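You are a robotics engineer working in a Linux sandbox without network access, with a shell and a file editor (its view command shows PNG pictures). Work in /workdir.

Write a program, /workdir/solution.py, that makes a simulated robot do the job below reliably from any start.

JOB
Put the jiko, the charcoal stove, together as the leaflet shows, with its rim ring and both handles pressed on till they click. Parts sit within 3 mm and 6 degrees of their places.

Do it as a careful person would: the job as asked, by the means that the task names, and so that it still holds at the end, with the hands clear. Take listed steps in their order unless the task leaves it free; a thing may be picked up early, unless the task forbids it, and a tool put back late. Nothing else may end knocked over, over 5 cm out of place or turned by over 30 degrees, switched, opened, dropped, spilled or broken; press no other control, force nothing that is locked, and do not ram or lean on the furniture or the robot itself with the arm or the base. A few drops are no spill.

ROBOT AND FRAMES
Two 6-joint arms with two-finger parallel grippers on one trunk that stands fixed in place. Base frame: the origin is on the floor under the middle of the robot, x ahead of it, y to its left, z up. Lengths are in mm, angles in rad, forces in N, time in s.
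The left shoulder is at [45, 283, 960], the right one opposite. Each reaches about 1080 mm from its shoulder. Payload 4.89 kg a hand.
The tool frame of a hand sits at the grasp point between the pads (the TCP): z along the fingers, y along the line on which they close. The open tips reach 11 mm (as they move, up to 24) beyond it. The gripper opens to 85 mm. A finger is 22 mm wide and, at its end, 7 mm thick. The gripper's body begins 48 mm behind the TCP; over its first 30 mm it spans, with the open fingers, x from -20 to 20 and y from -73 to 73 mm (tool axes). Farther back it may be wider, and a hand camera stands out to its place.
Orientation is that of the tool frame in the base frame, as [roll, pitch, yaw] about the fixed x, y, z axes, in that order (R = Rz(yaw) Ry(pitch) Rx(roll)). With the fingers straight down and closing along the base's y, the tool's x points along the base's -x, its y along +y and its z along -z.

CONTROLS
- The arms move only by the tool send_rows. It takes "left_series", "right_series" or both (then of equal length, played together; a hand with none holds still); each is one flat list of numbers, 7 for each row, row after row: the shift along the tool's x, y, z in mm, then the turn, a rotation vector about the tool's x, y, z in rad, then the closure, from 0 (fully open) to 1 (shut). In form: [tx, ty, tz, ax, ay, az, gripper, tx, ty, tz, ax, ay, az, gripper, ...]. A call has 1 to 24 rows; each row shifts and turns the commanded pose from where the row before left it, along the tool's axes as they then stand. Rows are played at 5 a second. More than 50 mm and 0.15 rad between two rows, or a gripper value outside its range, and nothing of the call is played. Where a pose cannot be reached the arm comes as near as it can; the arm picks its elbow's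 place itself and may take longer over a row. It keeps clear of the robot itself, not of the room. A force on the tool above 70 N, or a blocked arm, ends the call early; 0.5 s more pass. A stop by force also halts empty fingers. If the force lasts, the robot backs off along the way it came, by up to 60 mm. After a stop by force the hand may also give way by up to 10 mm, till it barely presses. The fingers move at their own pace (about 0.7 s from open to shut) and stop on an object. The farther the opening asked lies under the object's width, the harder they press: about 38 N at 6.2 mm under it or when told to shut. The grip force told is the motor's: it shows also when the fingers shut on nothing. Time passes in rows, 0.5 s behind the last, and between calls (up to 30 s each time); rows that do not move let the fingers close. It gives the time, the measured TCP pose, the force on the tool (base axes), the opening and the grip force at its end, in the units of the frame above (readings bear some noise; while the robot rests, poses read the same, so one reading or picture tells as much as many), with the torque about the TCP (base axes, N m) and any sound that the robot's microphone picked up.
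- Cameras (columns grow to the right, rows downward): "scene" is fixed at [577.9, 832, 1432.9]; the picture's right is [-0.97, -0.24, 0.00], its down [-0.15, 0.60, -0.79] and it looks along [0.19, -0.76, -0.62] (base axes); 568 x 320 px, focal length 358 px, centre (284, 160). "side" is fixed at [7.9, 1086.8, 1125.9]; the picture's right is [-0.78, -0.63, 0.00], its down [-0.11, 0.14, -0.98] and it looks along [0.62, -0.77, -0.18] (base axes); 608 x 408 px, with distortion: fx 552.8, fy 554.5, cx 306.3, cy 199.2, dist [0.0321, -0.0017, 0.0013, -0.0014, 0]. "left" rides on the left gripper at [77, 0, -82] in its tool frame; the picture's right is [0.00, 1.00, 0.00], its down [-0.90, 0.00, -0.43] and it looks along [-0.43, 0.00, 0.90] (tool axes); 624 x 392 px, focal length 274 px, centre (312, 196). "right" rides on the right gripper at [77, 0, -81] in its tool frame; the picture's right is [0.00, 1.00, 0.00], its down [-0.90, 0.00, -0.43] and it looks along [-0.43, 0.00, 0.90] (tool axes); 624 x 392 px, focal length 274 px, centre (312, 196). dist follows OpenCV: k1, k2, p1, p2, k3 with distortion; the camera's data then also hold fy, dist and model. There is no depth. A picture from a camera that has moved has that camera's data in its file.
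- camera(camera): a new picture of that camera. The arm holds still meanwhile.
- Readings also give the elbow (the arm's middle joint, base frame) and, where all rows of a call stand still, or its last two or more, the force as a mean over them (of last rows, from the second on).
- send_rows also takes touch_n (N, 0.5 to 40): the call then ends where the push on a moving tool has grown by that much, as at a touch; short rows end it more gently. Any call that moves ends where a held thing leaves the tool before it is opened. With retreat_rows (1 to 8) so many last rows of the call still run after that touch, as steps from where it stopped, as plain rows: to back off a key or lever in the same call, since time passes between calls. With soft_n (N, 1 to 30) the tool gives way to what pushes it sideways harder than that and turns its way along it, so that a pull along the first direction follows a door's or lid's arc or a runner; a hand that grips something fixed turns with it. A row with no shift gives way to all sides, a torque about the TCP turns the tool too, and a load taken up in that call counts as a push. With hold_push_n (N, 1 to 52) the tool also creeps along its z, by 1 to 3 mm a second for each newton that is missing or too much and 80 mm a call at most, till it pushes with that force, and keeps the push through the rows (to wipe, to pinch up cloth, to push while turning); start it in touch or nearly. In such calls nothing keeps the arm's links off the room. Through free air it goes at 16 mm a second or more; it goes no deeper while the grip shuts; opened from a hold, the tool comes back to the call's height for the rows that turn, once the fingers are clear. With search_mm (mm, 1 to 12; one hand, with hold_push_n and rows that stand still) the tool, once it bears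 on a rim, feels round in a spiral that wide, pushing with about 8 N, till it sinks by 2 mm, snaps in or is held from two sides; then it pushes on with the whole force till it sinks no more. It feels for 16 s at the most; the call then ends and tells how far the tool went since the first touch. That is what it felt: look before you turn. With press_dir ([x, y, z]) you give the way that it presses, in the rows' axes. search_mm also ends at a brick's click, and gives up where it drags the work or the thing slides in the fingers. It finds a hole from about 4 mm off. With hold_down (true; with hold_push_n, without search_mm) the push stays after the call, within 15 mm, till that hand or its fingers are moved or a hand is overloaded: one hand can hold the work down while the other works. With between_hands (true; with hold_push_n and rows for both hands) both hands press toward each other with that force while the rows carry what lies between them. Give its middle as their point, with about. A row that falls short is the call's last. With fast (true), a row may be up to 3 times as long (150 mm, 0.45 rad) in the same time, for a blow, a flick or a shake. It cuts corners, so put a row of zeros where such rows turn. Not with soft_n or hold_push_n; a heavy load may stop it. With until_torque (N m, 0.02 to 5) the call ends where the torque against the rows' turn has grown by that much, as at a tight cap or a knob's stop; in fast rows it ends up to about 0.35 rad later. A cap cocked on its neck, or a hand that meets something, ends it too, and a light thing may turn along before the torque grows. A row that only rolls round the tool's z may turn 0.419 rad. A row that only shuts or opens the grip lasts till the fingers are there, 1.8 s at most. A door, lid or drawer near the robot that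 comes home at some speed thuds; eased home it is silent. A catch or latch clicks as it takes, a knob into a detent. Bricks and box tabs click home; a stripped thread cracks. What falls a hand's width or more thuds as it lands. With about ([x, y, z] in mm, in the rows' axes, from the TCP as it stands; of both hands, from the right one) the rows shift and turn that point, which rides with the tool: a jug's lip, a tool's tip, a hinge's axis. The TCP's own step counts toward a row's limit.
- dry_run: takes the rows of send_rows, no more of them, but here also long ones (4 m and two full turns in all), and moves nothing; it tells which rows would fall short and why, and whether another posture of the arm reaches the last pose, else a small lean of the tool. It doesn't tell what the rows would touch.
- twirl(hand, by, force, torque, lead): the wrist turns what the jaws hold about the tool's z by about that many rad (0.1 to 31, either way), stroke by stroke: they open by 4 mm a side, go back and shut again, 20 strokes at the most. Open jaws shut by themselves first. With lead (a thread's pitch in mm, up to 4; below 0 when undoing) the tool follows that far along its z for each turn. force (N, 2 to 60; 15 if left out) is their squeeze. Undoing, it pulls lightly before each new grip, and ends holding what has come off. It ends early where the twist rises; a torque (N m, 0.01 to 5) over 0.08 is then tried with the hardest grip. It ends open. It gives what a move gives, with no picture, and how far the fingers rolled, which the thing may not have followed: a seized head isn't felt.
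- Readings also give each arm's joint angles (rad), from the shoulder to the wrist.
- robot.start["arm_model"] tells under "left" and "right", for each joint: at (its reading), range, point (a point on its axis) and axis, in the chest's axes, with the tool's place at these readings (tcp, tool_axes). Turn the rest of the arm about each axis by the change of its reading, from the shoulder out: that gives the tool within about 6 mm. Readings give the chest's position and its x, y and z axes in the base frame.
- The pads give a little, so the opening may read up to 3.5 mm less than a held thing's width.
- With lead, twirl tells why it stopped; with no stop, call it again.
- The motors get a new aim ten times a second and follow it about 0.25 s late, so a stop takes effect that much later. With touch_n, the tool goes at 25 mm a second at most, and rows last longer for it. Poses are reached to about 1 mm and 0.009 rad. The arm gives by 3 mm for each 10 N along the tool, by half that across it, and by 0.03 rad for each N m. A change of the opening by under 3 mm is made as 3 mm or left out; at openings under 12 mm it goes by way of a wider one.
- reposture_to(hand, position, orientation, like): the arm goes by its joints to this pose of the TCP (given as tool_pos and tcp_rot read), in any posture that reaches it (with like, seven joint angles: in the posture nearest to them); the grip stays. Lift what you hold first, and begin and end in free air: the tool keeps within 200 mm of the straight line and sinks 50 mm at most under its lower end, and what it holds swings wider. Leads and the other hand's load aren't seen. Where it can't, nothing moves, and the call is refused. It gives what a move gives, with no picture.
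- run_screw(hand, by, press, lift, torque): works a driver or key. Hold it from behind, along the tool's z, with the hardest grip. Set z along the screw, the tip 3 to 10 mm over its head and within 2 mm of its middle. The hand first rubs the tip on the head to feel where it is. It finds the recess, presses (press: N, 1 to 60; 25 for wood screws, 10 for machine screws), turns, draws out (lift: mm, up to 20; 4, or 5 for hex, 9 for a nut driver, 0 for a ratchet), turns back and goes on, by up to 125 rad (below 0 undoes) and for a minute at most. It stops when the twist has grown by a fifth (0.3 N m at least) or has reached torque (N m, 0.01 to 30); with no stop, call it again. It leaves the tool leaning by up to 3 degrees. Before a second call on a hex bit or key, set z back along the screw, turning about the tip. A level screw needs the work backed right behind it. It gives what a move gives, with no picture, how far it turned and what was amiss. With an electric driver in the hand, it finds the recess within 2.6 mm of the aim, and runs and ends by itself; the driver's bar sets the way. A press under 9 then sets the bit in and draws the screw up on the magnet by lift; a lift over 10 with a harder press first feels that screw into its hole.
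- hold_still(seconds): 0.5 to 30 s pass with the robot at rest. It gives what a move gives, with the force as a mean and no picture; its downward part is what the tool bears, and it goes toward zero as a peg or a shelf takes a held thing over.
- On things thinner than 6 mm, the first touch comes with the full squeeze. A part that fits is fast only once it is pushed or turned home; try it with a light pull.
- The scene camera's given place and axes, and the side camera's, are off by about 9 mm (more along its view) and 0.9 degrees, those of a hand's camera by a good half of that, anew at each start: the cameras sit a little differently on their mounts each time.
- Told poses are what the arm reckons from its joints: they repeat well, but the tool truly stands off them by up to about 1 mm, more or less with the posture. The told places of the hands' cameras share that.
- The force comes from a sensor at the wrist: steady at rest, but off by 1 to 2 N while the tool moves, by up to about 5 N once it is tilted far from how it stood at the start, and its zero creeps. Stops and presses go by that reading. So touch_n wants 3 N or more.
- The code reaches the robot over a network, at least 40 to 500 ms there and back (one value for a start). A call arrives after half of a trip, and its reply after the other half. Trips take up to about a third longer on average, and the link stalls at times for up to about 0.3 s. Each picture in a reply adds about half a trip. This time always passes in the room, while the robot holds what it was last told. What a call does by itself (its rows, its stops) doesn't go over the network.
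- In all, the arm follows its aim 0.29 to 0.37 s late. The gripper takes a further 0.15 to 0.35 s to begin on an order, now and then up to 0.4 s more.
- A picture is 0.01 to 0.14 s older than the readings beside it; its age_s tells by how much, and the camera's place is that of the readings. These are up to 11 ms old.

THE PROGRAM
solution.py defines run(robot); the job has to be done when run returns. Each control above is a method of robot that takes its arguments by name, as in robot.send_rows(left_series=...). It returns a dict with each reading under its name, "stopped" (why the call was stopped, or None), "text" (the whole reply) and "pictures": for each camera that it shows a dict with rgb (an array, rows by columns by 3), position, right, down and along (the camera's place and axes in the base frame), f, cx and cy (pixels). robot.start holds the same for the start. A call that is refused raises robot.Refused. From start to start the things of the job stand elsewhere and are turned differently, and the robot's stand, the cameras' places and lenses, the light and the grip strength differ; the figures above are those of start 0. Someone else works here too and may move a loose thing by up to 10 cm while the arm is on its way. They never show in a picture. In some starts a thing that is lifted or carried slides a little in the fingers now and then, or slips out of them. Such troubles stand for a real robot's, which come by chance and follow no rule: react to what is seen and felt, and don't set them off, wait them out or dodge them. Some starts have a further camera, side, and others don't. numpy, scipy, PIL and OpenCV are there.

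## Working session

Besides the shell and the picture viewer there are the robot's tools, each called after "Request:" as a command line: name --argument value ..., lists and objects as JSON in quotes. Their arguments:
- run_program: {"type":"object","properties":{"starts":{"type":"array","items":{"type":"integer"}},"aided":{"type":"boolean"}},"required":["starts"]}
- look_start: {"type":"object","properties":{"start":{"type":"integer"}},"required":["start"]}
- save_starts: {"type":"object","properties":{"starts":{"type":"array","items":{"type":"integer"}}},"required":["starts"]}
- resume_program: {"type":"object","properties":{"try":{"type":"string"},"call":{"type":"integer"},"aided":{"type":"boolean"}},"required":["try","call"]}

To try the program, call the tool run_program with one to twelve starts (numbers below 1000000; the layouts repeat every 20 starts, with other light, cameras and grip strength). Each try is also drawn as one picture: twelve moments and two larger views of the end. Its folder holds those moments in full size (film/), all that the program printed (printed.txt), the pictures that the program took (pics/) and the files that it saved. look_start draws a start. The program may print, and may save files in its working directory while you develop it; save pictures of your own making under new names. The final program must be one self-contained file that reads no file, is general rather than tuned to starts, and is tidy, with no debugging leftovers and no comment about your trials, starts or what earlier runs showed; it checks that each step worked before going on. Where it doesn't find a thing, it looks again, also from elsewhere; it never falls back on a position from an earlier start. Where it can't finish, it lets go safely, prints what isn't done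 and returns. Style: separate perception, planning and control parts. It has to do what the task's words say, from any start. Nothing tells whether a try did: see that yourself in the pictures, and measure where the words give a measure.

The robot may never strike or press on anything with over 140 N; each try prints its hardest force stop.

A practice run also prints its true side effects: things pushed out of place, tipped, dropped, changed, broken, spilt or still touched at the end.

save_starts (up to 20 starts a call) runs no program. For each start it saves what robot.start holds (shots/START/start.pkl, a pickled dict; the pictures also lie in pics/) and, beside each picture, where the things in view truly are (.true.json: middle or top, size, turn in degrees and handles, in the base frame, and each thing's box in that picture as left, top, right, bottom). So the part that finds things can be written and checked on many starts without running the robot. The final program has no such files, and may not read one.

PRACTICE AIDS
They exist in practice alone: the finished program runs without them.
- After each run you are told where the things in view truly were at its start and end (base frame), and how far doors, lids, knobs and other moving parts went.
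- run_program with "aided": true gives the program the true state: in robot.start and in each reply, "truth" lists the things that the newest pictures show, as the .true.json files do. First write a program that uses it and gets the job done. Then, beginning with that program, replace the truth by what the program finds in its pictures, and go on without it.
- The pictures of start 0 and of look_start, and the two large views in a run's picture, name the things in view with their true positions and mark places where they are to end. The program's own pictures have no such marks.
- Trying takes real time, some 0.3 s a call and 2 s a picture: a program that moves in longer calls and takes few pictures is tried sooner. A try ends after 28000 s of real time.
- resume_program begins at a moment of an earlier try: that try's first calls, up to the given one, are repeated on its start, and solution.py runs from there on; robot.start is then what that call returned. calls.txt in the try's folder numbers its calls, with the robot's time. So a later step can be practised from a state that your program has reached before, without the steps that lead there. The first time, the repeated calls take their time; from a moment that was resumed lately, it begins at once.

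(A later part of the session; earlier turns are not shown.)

View /workdir/m.png

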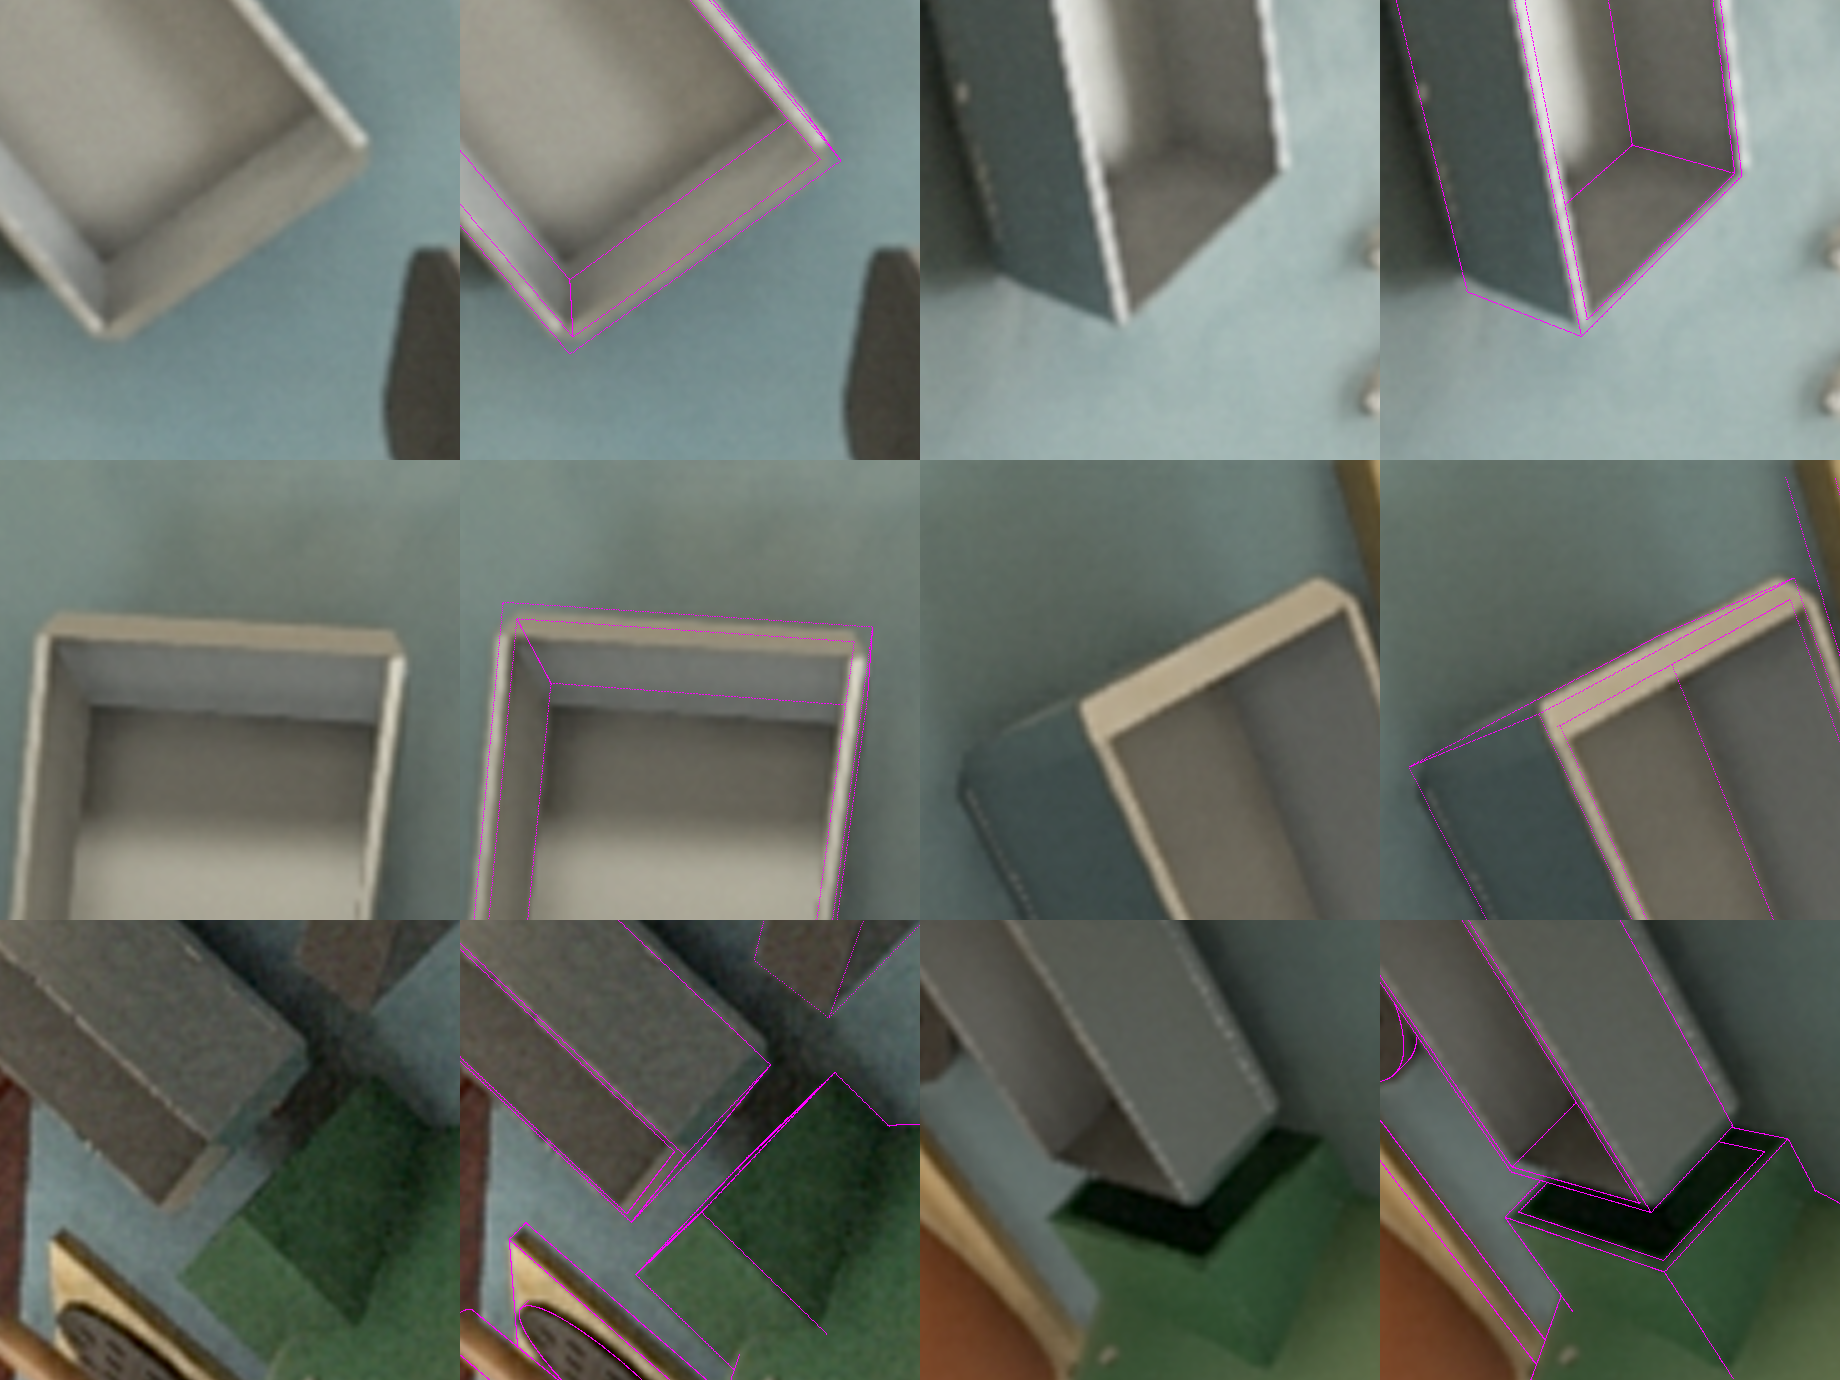

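```bash
cd /workdir && ls -la . src dev bak runs && wc -l src/*.py && cat src/00_header.py src/10_geometry.py src/20_robot_model.py
```

```text
.:
total 23264
drwxr-xr-x 10 agent agent    4096 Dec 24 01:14 .
drwxr-xr-x 22 root  root     4096 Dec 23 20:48 ..
-rw-r--r--  1 agent agent      35 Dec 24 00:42 .gitignore
drwxr-xr-x  2 agent agent    4096 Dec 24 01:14 __pycache__
drwxr-xr-x  3 agent agent    4096 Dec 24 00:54 bak
drwxr-xr-x  2 agent agent    4096 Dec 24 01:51 dev
-rw-r--r--  1 agent agent 2055540 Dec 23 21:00 leaf0_big.png
-rw-r--r--  1 agent agent 2019747 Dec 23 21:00 leaf1_big.png
-rw-r--r--  1 agent agent  950649 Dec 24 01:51 m.png
-rw-r--r--  1 agent agent  834395 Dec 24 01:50 m1.png
-rw-r--r--  1 agent agent 2622676 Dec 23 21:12 m2.png
-rwxr-xr-x  1 agent agent     136 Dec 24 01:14 mk.sh
-rw-r--r--  1 agent agent    1003 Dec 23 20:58 ov.py
-rw-r--r--  1 agent agent 3670326 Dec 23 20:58 ov0.png
-rw-r--r--  1 agent agent 2411202 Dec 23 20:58 ov1.png
drwxr-xr-x  2 agent agent    4096 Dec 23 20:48 pics
drwxr-xr-x 30 agent agent    4096 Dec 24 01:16 runs
drwxr-xr-x 22 agent agent    4096 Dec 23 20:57 shots
-rw-r--r--  1 agent agent  112072 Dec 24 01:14 solution.py
drwxr-xr-x  2 agent agent    4096 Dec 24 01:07 src
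drwxr-xr-x  3 agent agent    4096 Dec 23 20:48 start0
-rw-r--r--  1 agent agent 2770782 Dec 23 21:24 t1.png
-rw-r--r--  1 agent agent 2770599 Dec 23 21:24 t2.png
-rw-r--r--  1 agent agent  897831 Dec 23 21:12 t3.png
-rw-r--r--  1 agent agent  814533 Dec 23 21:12 t4.png
-rw-r--r--  1 agent agent  877615 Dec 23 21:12 t5.png
-rw-r--r--  1 agent agent  929788 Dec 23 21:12 t6.png

bak:
total 12
drwxr-xr-x  3 agent agent 4096 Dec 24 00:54 .
drwxr-xr-x 10 agent agent 4096 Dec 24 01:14 ..
drwxr-xr-x  2 agent agent 4096 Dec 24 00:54 src_a

dev:
total 19268
drwxr-xr-x  2 agent agent     4096 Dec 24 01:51 .
drwxr-xr-x 10 agent agent     4096 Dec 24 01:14 ..
-rw-r--r--  1 agent agent      390 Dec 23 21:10 C.pkl
-rw-r--r--  1 agent agent 17187125 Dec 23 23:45 F.pkl
-rw-r--r--  1 agent agent     1355 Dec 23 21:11 P.pkl
-rw-r--r--  1 agent agent     1353 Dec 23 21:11 P2.pkl
-rw-r--r--  1 agent agent      242 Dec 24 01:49 a1.py
-rw-r--r--  1 agent agent     1016 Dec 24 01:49 a2.py
-rw-r--r--  1 agent agent      452 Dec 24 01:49 a3.py
-rw-r--r--  1 agent agent      486 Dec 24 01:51 a4.py
-rw-r--r--  1 agent agent     1737 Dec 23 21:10 ba.py
-rw-r--r--  1 agent agent     3803 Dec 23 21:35 base.py
-rw-r--r--  1 agent agent    15817 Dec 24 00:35 cal0.pkl
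-rw-r--r--  1 agent agent    13622 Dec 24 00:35 cal8.pkl
-rw-r--r--  1 agent agent     1235 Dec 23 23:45 colfit.py
-rw-r--r--  1 agent agent     2992 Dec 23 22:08 collect.py
-rw-r--r--  1 agent agent  2292109 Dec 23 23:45 colours.pkl
-rw-r--r--  1 agent agent      289 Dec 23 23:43 data.py
-rw-r--r--  1 agent agent      544 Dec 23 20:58 e1.py
-rw-r--r--  1 agent agent     1894 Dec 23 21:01 e2.py
-rw-r--r--  1 agent agent     2235 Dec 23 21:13 e3.py
-rw-r--r--  1 agent agent     1278 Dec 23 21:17 e4.py
-rw-r--r--  1 agent agent     3133 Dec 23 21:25 e5.py
-rw-r--r--  1 agent agent      911 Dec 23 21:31 e6.py
-rw-r--r--  1 agent agent     1240 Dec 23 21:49 e7.py
-rw-r--r--  1 agent agent     1188 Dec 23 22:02 fake0.py
-rw-r--r--  1 agent agent      348 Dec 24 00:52 flt.py
-rw-r--r--  1 agent agent      823 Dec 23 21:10 g1.py
-rw-r--r--  1 agent agent     1602 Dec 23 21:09 g2.py
-rw-r--r--  1 agent agent      661 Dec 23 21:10 g3.py
-rw-r--r--  1 agent agent     1825 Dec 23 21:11 g4.py
-rw-r--r--  1 agent agent     2365 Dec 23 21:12 g5.py
-rw-r--r--  1 agent agent     1359 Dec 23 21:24 g6.py
-rw-r--r--  1 agent agent     5176 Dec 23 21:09 geofit.py
-rw-r--r--  1 agent agent     2643 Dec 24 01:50 gf.py
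-rw-r--r--  1 agent agent      459 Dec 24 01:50 gf_pan.py
-rw-r--r--  1 agent agent      118 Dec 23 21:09 head.py
-rw-r--r--  1 agent agent     4780 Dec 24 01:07 kin.py
-rw-r--r--  1 agent agent     3131 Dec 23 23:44 label.py
-rw-r--r--  1 agent agent      714 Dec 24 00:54 lay.py
-rw-r--r--  1 agent agent     2773 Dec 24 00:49 lib.py
-rw-r--r--  1 agent agent     1036 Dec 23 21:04 mont.py
-rw-r--r--  1 agent agent     2191 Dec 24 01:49 rp.py
-rw-r--r--  1 agent agent      316 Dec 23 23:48 t1.py
-rw-r--r--  1 agent agent     1655 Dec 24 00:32 t2.py
-rw-r--r--  1 agent agent     1047 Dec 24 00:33 t3.py
-rw-r--r--  1 agent agent      687 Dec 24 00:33 t4.py
-rw-r--r--  1 agent agent      728 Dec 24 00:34 t5.py
-rw-r--r--  1 agent agent      926 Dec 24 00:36 t6.py
-rw-r--r--  1 agent agent      949 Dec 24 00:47 t7.py
-rw-r--r--  1 agent agent      521 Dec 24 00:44 t8.py
-rw-r--r--  1 agent agent     1034 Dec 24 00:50 t9.py
-rw-r--r--  1 agent agent     6835 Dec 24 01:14 wrap.py

runs:
total 120
drwxr-xr-x 30 agent agent 4096 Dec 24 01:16 .
drwxr-xr-x 10 agent agent 4096 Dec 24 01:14 ..
drwxr-xr-x  4 agent agent 4096 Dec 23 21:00 002_start0
drwxr-xr-x  4 agent agent 4096 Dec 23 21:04 003_start1
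drwxr-xr-x  4 agent agent 4096 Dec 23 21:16 004_start1
drwxr-xr-x  4 agent agent 4096 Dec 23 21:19 005_start1
drwxr-xr-x  4 agent agent 4096 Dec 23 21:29 006_start1
drwxr-xr-x  3 agent agent 4096 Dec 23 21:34 007_start1
drwxr-xr-x  4 agent agent 4096 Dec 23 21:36 008_start1
drwxr-xr-x  4 agent agent 4096 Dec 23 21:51 009_start1
drwxr-xr-x  4 agent agent 4096 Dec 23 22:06 010_start10
drwxr-xr-x  4 agent agent 4096 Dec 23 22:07 010_start13
drwxr-xr-x  4 agent agent 4096 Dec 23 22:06 010_start14
drwxr-xr-x  4 agent agent 4096 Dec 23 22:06 010_start2
drwxr-xr-x  4 agent agent 4096 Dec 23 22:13 011_start103
drwxr-xr-x  4 agent agent 4096 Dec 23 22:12 011_start104
drwxr-xr-x  4 agent agent 4096 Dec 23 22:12 011_start105
drwxr-xr-x  4 agent agent 4096 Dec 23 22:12 011_start106
drwxr-xr-x  4 agent agent 4096 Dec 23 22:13 011_start107
drwxr-xr-x  4 agent agent 4096 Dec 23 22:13 011_start108
drwxr-xr-x  4 agent agent 4096 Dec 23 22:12 011_start109
drwxr-xr-x  4 agent agent 4096 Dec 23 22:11 011_start112
drwxr-xr-x  4 agent agent 4096 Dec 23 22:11 011_start115
drwxr-xr-x  4 agent agent 4096 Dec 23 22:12 011_start116
drwxr-xr-x  4 agent agent 4096 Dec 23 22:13 011_start117
drwxr-xr-x  4 agent agent 4096 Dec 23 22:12 011_start119
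drwxr-xr-x  4 agent agent 4096 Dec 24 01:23 012_start0
drwxr-xr-x  4 agent agent 4096 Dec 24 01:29 012_start1
drwxr-xr-x  4 agent agent 4096 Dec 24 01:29 012_start13
drwxr-xr-x  4 agent agent 4096 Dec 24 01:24 012_start5

src:
total 128
drwxr-xr-x  2 agent agent  4096 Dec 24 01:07 .
drwxr-xr-x 10 agent agent  4096 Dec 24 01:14 ..
-rw-r--r--  1 agent agent   807 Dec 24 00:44 00_header.py
-rw-r--r--  1 agent agent 13089 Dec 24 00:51 10_geometry.py
-rw-r--r--  1 agent agent  7114 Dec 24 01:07 20_robot_model.py
-rw-r--r--  1 agent agent 11088 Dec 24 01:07 30_parts.py
-rw-r--r--  1 agent agent 22619 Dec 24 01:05 40_perception.py
-rw-r--r--  1 agent agent  7299 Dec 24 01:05 45_world.py
-rw-r--r--  1 agent agent 21796 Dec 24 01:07 50_planning.py
-rw-r--r--  1 agent agent  5198 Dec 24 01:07 60_control.py
-rw-r--r--  1 agent agent 16227 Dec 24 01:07 70_job.py
    26 src/00_header.py
   327 src/10_geometry.py
   139 src/20_robot_model.py
   197 src/30_parts.py
   379 src/40_perception.py
   143 src/45_world.py
   397 src/50_planning.py
   101 src/60_control.py
   352 src/70_job.py
  2061 total
"""Puts the jiko together: ash pan, clay liner, grate, rim ring, three pot rests, two handles.

The parts are found and measured with the two hand cameras by fitting their shapes to the
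pictures. Each part is gripped, measured again in the hand together with the stove's body,
eased into its place by touch and then checked by eye.

Sections: geometry, the robot, the parts, perception, planning, control, the job.
Lengths are in mm, forces in N; angles are in degrees unless they are joint angles.
"""
import copy
import functools
import itertools
import operator

import cv2
import numpy as np
from scipy.linalg import block_diag
from scipy.spatial.transform import Rotation

first = operator.itemgetter(0)


class Setback(Exception):
    """An attempt did not work out; the step may be tried again."""


# =====================================================================================
# Geometry: poses (4 x 4 matrices, mm) and solids
# =====================================================================================

X, Y, Z = np.eye(3)


def unit(v):
    v = np.asarray(v, float)
    return v / np.maximum(np.linalg.norm(v, axis=-1, keepdims=True), 1e-12)


def pose(position=(0, 0, 0), rotation=None):
    t = np.eye(4)
    t[:3, 3] = position
    if rotation is not None:
        t[:3, :3] = rotation
    return t


def shift(x=0.0, y=0.0, z=0.0):
    return pose((x, y, z))


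def turn(axis, degrees):
    return pose(rotation=cv2.Rodrigues(unit(axis) * np.radians(degrees))[0])


def twist(v):
    """The pose of a shift (mm) and a rotation vector (rad), given as six numbers."""
    return pose(v[:3], cv2.Rodrigues(np.asarray(v[3:], float))[0])


def untwist(t):
    return np.r_[t[:3, 3], Rotation.from_matrix(t[:3, :3]).as_rotvec()]


def frame(position, z, x):
    """The pose with this z axis whose x axis is as near to x as it can be."""
    z = unit(z)
    x = unit(np.asarray(x, float) - z * np.dot(x, z))
    return pose(position, np.column_stack([x, np.cross(z, x), z]))


def inv(t):
    return pose(-t[:3, :3].T @ t[:3, 3], t[:3, :3].T)


def about(point, change):
    return pose(point) @ change @ pose(-np.asarray(point, float))


def apply(t, points):
    return np.asarray(points, float) @ t[:3, :3].T + t[:3, 3]


def apply_each(poses, points):
    """The points as each of several poses puts them: an array poses by points by 3."""
    return points @ poses[:, :3, :3].transpose(0, 2, 1) + poses[:, None, :3, 3]


def heading(degrees):
    return np.array([np.cos(np.radians(degrees)), np.sin(np.radians(degrees)), 0.0])


def bearing(v):
    return np.degrees(np.arctan2(v[1], v[0]))


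def wrap(degrees):
    return (degrees + 180.0) % 360.0 - 180.0


def angle_between(a, b):
    return np.degrees(np.arccos(np.clip(np.dot(unit(a), unit(b)), -1, 1)))


def gap(a, b):
    """How far two poses are apart: (mm, degrees)."""
    d = untwist(inv(a) @ b)
    return np.linalg.norm(d[:3]), np.degrees(np.linalg.norm(d[3:]))


def blend(a, b, s):
    return a @ twist(untwist(inv(a) @ b) * s)


def along_line(a, b, spacing):
    n = max(1, int(np.linalg.norm(b - a) / spacing + 0.4))
    points = a + np.outer((np.arange(n) + 0.5) / n, b - a)
    return points, np.tile(unit(b - a), (n, 1))


class Solid:
    """A solid made from a plane outline (one or more closed loops), placed in its part."""

    def __init__(self, loops, place, tint):
        loops = [np.asarray(loop, float) for loop in loops]
        self.a = np.concatenate(loops)
        self.b = np.concatenate([np.roll(loop, -1, axis=0) for loop in loops])
        self.place = np.eye(4) if place is None else place
        self.back = inv(self.place)
        self.tint = tint

    def moved(self, by):
        other = copy.copy(self)
        other.place = by @ self.place
        other.back = inv(other.place)
        return other

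    def encloses(self, q):
        a, b = self.a, self.b
        rise = np.where(b[:, 1] == a[:, 1], 1e-9, b[:, 1] - a[:, 1])
        spans = (a[:, 1] > q[:, 1:]) != (b[:, 1] > q[:, 1:])
        left = q[:, :1] < a[:, 0] + (q[:, 1:] - a[:, 1]) * (b[:, 0] - a[:, 0]) / rise
        return (spans & left).sum(axis=1) % 2 == 1

    def outline_distance(self, q):
        side = self.b - self.a
        offset = q[:, None] - self.a
        s = np.clip((offset * side).sum(axis=2) / (side * side).sum(axis=1), 0, 1)
        d = np.sqrt(((offset - s[..., None] * side) ** 2).sum(axis=2).min(axis=1))
        return np.where(self.encloses(q), -d, d)

    def outline_points(self, spacing):
        """Points along the outline and its outward normals there."""
        points, tangents = map(np.concatenate, zip(*(along_line(a, b, spacing) for a, b in zip(self.a, self.b))))
        normals = tangents[:, ::-1] * [1, -1]
        normals[self.encloses(points + 0.02 * normals)] *= -1
        return points, normals


class Prism(Solid):
    """An outline in x, y drawn out along z."""

    def __init__(self, loops, z0, z1, place=None, tint=None):
        super().__init__(loops, place, tint)
        self.z0, self.z1 = z0, z1
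        self.low, self.high = np.r_[self.a.min(axis=0), z0], np.r_[self.a.max(axis=0), z1]

    def edges(self, eye, spacing):
        return self.creases(spacing)

    @functools.lru_cache(maxsize=1000)
    def creases(self, spacing):
        lines = []
        for a, b in zip(self.a, self.b):
            lines += [(np.r_[a, z], np.r_[b, z]) for z in (self.z0, self.z1)]
            lines.append((np.r_[a, self.z0], np.r_[a, self.z1]))
        return [tuple(map(np.concatenate, zip(*(along_line(a, b, spacing) for a, b in lines))))]

    def skin(self, spacing):
        rim, normals = self.outline_points(spacing)
        xs, ys, zs = (along_line(self.low, self.high, spacing * np.linalg.norm(self.high - self.low) / size)[0][:, i]
                      for i, size in enumerate(self.high - self.low))
        cap = np.array(list(itertools.product(xs, ys)))
        cap = cap[self.encloses(cap)]
        sides = [(np.insert(rim, 2, z, axis=1), np.insert(normals, 2, 0, axis=1)) for z in zs]
        return sides + [(np.insert(cap, 2, z, axis=1), np.tile(n, (len(cap), 1))) for z, n in ((self.z0, -Z), (self.z1, Z))]

    def first_hit(self, eye, rays):
        side, offset = self.b - self.a, self.a - eye[:2]
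        det = rays[:, :1] * side[:, 1] - rays[:, 1:2] * side[:, 0]
        det = np.where(np.abs(det) < 1e-12, 1e-12, det)
        t = (offset[:, 0] * side[:, 1] - offset[:, 1] * side[:, 0]) / det
        s = (offset[:, 0] * rays[:, 1:2] - offset[:, 1] * rays[:, :1]) / det
        z = eye[2] + t * rays[:, 2:]
        nearest = np.where((t > 0) & (s >= 0) & (s <= 1) & (z >= self.z0) & (z <= self.z1), t, np.inf).min(axis=1)
        for level in (self.z0, self.z1):
            t = (level - eye[2]) / np.where(np.abs(rays[:, 2]) < 1e-12, 1e-12, rays[:, 2])
            hit = (t > 0) & self.encloses(eye[:2] + t[:, None] * rays[:, :2])
            nearest = np.minimum(nearest, np.where(hit, t, np.inf))
        return nearest

    def distance(self, p):
        d = self.outline_distance(p[:, :2])
        h = np.maximum(self.z0 - p[:, 2], p[:, 2] - self.z1)
        return np.minimum(np.maximum(d, h), 0) + np.hypot(np.maximum(d, 0), np.maximum(h, 0))


class Lathe(Solid):
    """An outline in radius, z turned about z."""

    def __init__(self, profile, place=None, tint=None):
        super().__init__([profile], place, tint)
        radius = self.a[:, 0].max()
        self.low = np.array([-radius, -radius, self.a[:, 1].min()])
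        self.high = np.array([radius, radius, self.a[:, 1].max()])

    def edges(self, eye, spacing):
        found = []
        for (r0, z0), (r1, z1) in zip(self.a, self.b):
            if r0 <= 0:
                continue
            phi = np.linspace(0, 2 * np.pi, max(8, int(2 * np.pi * r0 / spacing)), endpoint=False)
            c, s = np.cos(phi), np.sin(phi)
            found.append((np.column_stack([r0 * c, r0 * s, np.full_like(c, z0)]), np.column_stack([-s, c, 0 * c])))
            if r1 > 0 and abs(z1 - z0) > 3:
                grazing = (r0 + (r1 - r0) * (eye[2] - z0) / (z1 - z0)) / max(np.hypot(eye[0], eye[1]), 1e-9)
                if abs(grazing) < 1:
                    for sign in (-1, 1):
                        out = heading(bearing(eye) + sign * np.degrees(np.arccos(grazing)))
                        found.append(along_line(out * r0 + Z * z0, out * r1 + Z * z1, spacing))
        return found

    def skin(self, spacing):
        found = []
        for (r, z), (outward, upward) in zip(*self.outline_points(spacing)):
            if r >= 0:
                phi = np.linspace(0, 2 * np.pi, max(1, round(2 * np.pi * r / spacing)), endpoint=False)
                out = np.column_stack([np.cos(phi), np.sin(phi), 0 * phi])
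                found.append((r * out + z * Z, outward * out + upward * Z))
        return found

    def first_hit(self, eye, rays):
        nearest = np.full(len(rays), np.inf)
        flat = rays[:, 0] ** 2 + rays[:, 1] ** 2
        mixed = rays[:, :2] @ eye[:2]
        start = eye[:2] @ eye[:2]
        for (r0, z0), (r1, z1) in zip(self.a, self.b):
            if abs(z1 - z0) < 1e-6:
                t = (z0 - eye[2]) / np.where(np.abs(rays[:, 2]) < 1e-12, 1e-12, rays[:, 2])
                r2 = flat * t * t + 2 * mixed * t + start
                hit = (t > 0) & (r2 >= min(r0, r1) ** 2) & (r2 <= max(r0, r1) ** 2)
                nearest = np.minimum(nearest, np.where(hit, t, np.inf))
            elif r0 + r1 > 0:
                slope = (r1 - r0) / (z1 - z0)
                r, dr = r0 + slope * (eye[2] - z0), slope * rays[:, 2]
                qa, qb, qc = flat - dr * dr, mixed - r * dr, start - r * r
                qa = np.where(np.abs(qa) < 1e-12, 1e-12, qa)
                square = qb * qb - qa * qc
                for sign in (-1, 1):
                    t = (-qb + sign * np.sqrt(np.maximum(square, 0))) / qa
                    z = eye[2] + t * rays[:, 2]
                    hit = (square > 1e-3 * np.abs(qa)) & (t > 0) & (z >= min(z0, z1)) & (z <= max(z0, z1))
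                    nearest = np.minimum(nearest, np.where(hit, t, np.inf))
        return nearest

    def distance(self, p):
        return self.outline_distance(np.column_stack([np.hypot(p[:, 0], p[:, 1]), p[:, 2]]))


def rectangle(x0, x1, y0, y1):
    return [(x0, y0), (x1, y0), (x1, y1), (x0, y1)]


def centred(width, length):
    return rectangle(-width / 2, width / 2, -length / 2, length / 2)


def box(x0, x1, y0, y1, z0, z1, place=None, tint=None):
    return Prism([rectangle(x0, x1, y0, y1)], z0, z1, place, tint)


def rod(radius, z0, z1, place=None, tint=None):
    return Lathe([(-radius, z0), (radius, z0), (radius, z1), (-radius, z1)], place, tint)


def sleeve(outer, inner, z0, z1, place=None, tint=None):
    return Prism([centred(*outer), centred(*inner)], z0, z1, place, tint)


def strip(a, b, thickness):
    """The outline of a bar from one plane point to another."""
    along = unit(np.subtract(b, a)) * thickness / 2
    across = along[::-1] * [1, -1]
    return [a - along + across, b + along + across, b + along - across, a - along - across]


class Shape:
    """A rigid thing: a union of solids."""

    def __init__(self, *solids):
        self.solids = solids
        corners = np.concatenate([apply(s.place, list(itertools.product(*zip(s.low, s.high)))) for s in solids])
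        self.low, self.high = corners.min(axis=0), corners.max(axis=0)
        self.middle = (self.low + self.high) / 2
        self.radius = np.linalg.norm(self.high - self.low) / 2

    def edges(self, eye, spacing):
        """Points and directions of all creases and of the outline as seen from the eye."""
        points, tangents = [], []
        for solid in self.solids:
            for p, t in solid.edges(apply(solid.back, eye), spacing):
                points.append(apply(solid.place, p))
                tangents.append(t @ solid.place[:3, :3].T)
        return np.concatenate(points), np.concatenate(tangents)

    @functools.lru_cache(maxsize=200)
    def skin(self, spacing):
        """Points all over the surface, the normals there and the solids that they lie on."""
        points, normals, which = [], [], []
        for i, solid in enumerate(self.solids):
            for p, n in solid.skin(spacing):
                points.append(apply(solid.place, p))
                normals.append(n @ solid.place[:3, :3].T)
                which.append(np.full(len(p), i))
        points, normals, which = map(np.concatenate, (points, normals, which))
        outside = self.distance(points + 0.3 * normals) > 0
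        return points[outside], normals[outside], which[outside]

    def cast(self, eye, rays):
        """For unit rays from the eye: the distance to the first hit and the solid hit (-1: none)."""
        nearest, which = np.full(len(rays), np.inf), np.full(len(rays), -1)
        for i, solid in enumerate(self.solids):
            start, local = apply(solid.back, eye), rays @ solid.place[:3, :3]
            to_middle = (solid.low + solid.high) / 2 - start
            near = np.flatnonzero(to_middle @ to_middle - (local @ to_middle) ** 2
                                  <= ((solid.high - solid.low) ** 2).sum() / 4)
            if len(near):
                t = solid.first_hit(start, local[near])
                nearer = t < nearest[near]
                nearest[near[nearer]], which[near[nearer]] = t[nearer], i
        return nearest, which

    def distance(self, points, far=30.0):
        """Signed distance of points from the surface; `far` for all that are farther away."""
        d = np.full(len(points), far)
        for solid in self.solids:
            p = apply(solid.back, points)
            near = np.flatnonzero(((p > solid.low - far) & (p < solid.high + far)).all(axis=1))
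            if len(near):
                d[near] = np.minimum(d[near], solid.distance(p[near]))
        return d



# =====================================================================================
# The robot: shape of a hand, kinematics of an arm
# =====================================================================================

DOWN = np.diag([-1.0, 1.0, -1.0])  # the tool's axes with the fingers straight down
FULL_OPENING = 85.3
STIFFNESS = 1.9  # N for each mm by which an arm gives
ACROSS_HAND = pose(rotation=np.column_stack([Y, Z, X]))


def finger_joint(width):
    """Where a finger is hinged to its link, as (y, z) of the tool."""
    out = 37.0 - (FULL_OPENING - width) / 2
    return np.array([13.2 + out, np.sqrt(57.5 ** 2 - out ** 2) - 77.5])


def finger_reach(width):
    """How far the finger tips reach beyond the TCP."""
    return finger_joint(width)[1] + 44.5


@functools.lru_cache(maxsize=100)
def fingers_shape(width):
    """The fingers and the gripper's body at an opening in whole mm."""
    root, joint = np.array([13.2, -77.5]), finger_joint(width)
    swing = turn(Z, bearing(joint - root) - bearing((37.0, 44.0)))[:2, :2]
    crank = np.array([30.6, -83.5])
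    elbow = crank + swing @ [31.5, -3.8]
    pieces = [(joint + rectangle(-7.4, -0.4, 7, 44.5), 11),
              (joint + [(-5, 7), (-0.4, 34), (4, 28), (4, 5), (20, -1), (22, -11), (-5, -5)], 8),
              (strip(root, joint, 12), 19.5),
              (strip(joint + [18, -6.5], elbow, 11), 9),
              (strip(crank, elbow, 13), 11)]
    fingers = [Prism([np.array(outline) * [side, 1]], -half, half, ACROSS_HAND)
               for outline, half in pieces for side in (1, -1)]
    return Shape(*fingers, box(-30, 30, -43, 43, -110, -65))


@functools.lru_cache(maxsize=100)
def hand_shape(width):
    """The whole hand, with its camera."""
    return Shape(*fingers_shape(width).solids, rod(39, -190, -105),
                 box(-17, 17, -17, 17, -32, 0, shift(77, 0, -81.6) @ turn(Y, -25.5)), box(35, 75, -8, 8, -124, -98))


@functools.lru_cache(maxsize=100)
def hand_points(width):
    """Points on the hand's surface, densest at the finger tips."""
    solids = hand_shape(width).solids
    return np.concatenate([Shape(*solids[:2]).edges(Z, 5)[0], Shape(*solids[:4]).skin(7)[0],
                           Shape(*solids[4:10]).skin(11)[0], Shape(*solids[10:]).skin(17)[0]])


class Arm:
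    """An arm's kinematics and its latest readings. The left arm is the right one mirrored."""

    SHOULDER = np.array([60.0, -420.0, 960.0])
    UPPER, FORE, ASIDE, WRIST, HAND = 425.0, 392.0, 134.0, 100.0, 242.0
    # Comfortable ranges of: trunk joint, shoulder, elbow, and the tool's pitch, sway and spin.
    LOWEST = np.array([-1.2, -1.0, 0.3, -1.6, -1.15, -2.95])
    HIGHEST = np.array([1.2, 1.8, 2.5, 1.0, 1.15, 2.95])

    def __init__(self, side):
        self.side = side
        self.outward = 1.0 if side == "left" else -1.0
        self.mirror = np.diag([1.0, -self.outward, 1.0, 1.0])
        self.pose = np.eye(4)
        self.width = FULL_OPENING
        self.force = np.zeros(3)
        self.closure = 0.0
        self.mount = np.eye(4)  # the camera in the tool's frame
        self.table_colour = None  # as this camera sees it
        self.load = None  # the thing in the hand
        self.grip = None  # how it is held

    @property
    def hold(self):
        """The load's pose in the tool's frame."""
        return inv(self.grip.tool)

    def angles(self, poses):
        """The six angles named above for each tool pose; out of reach, the elbow's is below zero."""
        t = self.mirror @ np.reshape(poses, (-1, 4, 4)) @ self.mirror
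        wrist = t[:, :3, 3] - self.HAND * t[:, :3, 2] - self.SHOULDER
        ahead = np.sqrt(np.maximum(wrist[:, 0] ** 2 + wrist[:, 1] ** 2 - self.ASIDE ** 2, 1))
        trunk = np.arctan2(wrist[:, 1], wrist[:, 0]) - np.arctan2(self.ASIDE, ahead)
        local = Rotation.from_rotvec(np.outer(-trunk, Z)).as_matrix() @ t[:, :3, :3] @ DOWN
        pitch = np.arctan2(local[:, 0, 2], local[:, 2, 2])
        sway = -np.arcsin(np.clip(local[:, 1, 2], -1, 1))
        spin = np.arctan2(local[:, 1, 0], local[:, 1, 1])
        u, v = ahead - self.WRIST * np.cos(pitch), wrist[:, 2] + self.WRIST * np.sin(pitch)
        c = (u * u + v * v - self.UPPER ** 2 - self.FORE ** 2) / (2 * self.UPPER * self.FORE)
        elbow = np.where(c < 1, np.arccos(np.clip(c, -1, 1)), 1 - c)
        shoulder = np.arctan2(u, v) - np.arctan2(self.FORE * np.sin(elbow), self.UPPER + self.FORE * np.cos(elbow))
        return np.column_stack([trunk, shoulder, elbow, pitch, sway, spin])

    def slack(self, poses):
        """How far (rad) each pose stays inside the comfortable ranges; below zero if outside."""
        q = self.angles(poses)
        return np.minimum(q - self.LOWEST, self.HIGHEST - q).min(axis=1)

    def coordinates(self, poses):
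        """Position, pitch, sway and spin: a straight line in these never winds up the wrist."""
        return np.column_stack([np.reshape(poses, (-1, 4, 4))[:, :3, 3], self.angles(poses)[:, 3:]])

    def tool_poses(self, coordinates):
        local = Rotation.from_euler("YXZ", coordinates[:, 3:]).as_matrix()
        position = coordinates[:, :3] * self.mirror.diagonal()[:3]
        x, y, _ = (position - self.SHOULDER).T
        trunk = np.arctan2(y, x) - np.arcsin(np.clip((self.ASIDE - self.HAND * local[:, 1, 2]) / np.hypot(x, y), -1, 1))
        t = np.tile(np.eye(4), (len(local), 1, 1))
        t[:, :3, :3] = Rotation.from_rotvec(np.outer(trunk, Z)).as_matrix() @ local @ DOWN
        t[:, :3, 3] = position
        return self.mirror @ t @ self.mirror

    def links(self, poses):
        """The links behind the hand as (one end, other end, radius), for each tool pose."""
        t = self.mirror @ np.reshape(poses, (-1, 4, 4)) @ self.mirror
        trunk, shoulder, _, pitch = self.angles(poses)[:, :4, None].transpose(1, 0, 2)
        ahead, aside = np.cos(trunk) * X + np.sin(trunk) * Y, np.cos(trunk) * Y - np.sin(trunk) * X
        fingers, forward = t[:, :3, 2], np.cos(pitch) * ahead - np.sin(pitch) * Z
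        elbow = self.SHOULDER + self.UPPER * (np.sin(shoulder) * ahead + np.cos(shoulder) * Z)
        third = t[:, :3, 3] - self.HAND * fingers
        second = third - self.WRIST * forward
        first = second - 127 * aside
        links = [(self.SHOULDER + 138 * aside, elbow + 138 * aside, 58), (elbow + 200 * aside, elbow - 50 * aside, 62),
                 (elbow + 7 * aside, first, 45), (first - 55 * aside, second, 43),
                 (second - 55 * forward, third, 43), (third - 55 * fingers, third + 55 * fingers, 42)]
        flip = self.mirror.diagonal()[:3]
        return [(a * flip, b * flip, radius) for a, b, radius in links]

    def shapes(self, tool=None, width=None):
        """Hand and links as (shape, pose), where they are or as they would be."""
        tool = self.pose if tool is None else tool
        rods = [rod(radius, 0, np.linalg.norm(b[0] - a[0]), frame(a[0], b[0] - a[0], [0.3, 0.5, 0.8]))
                for a, b, radius in self.links(tool)]
        return [(hand_shape(round(self.width if width is None else width)), tool), (Shape(*rods), np.eye(4))]
```

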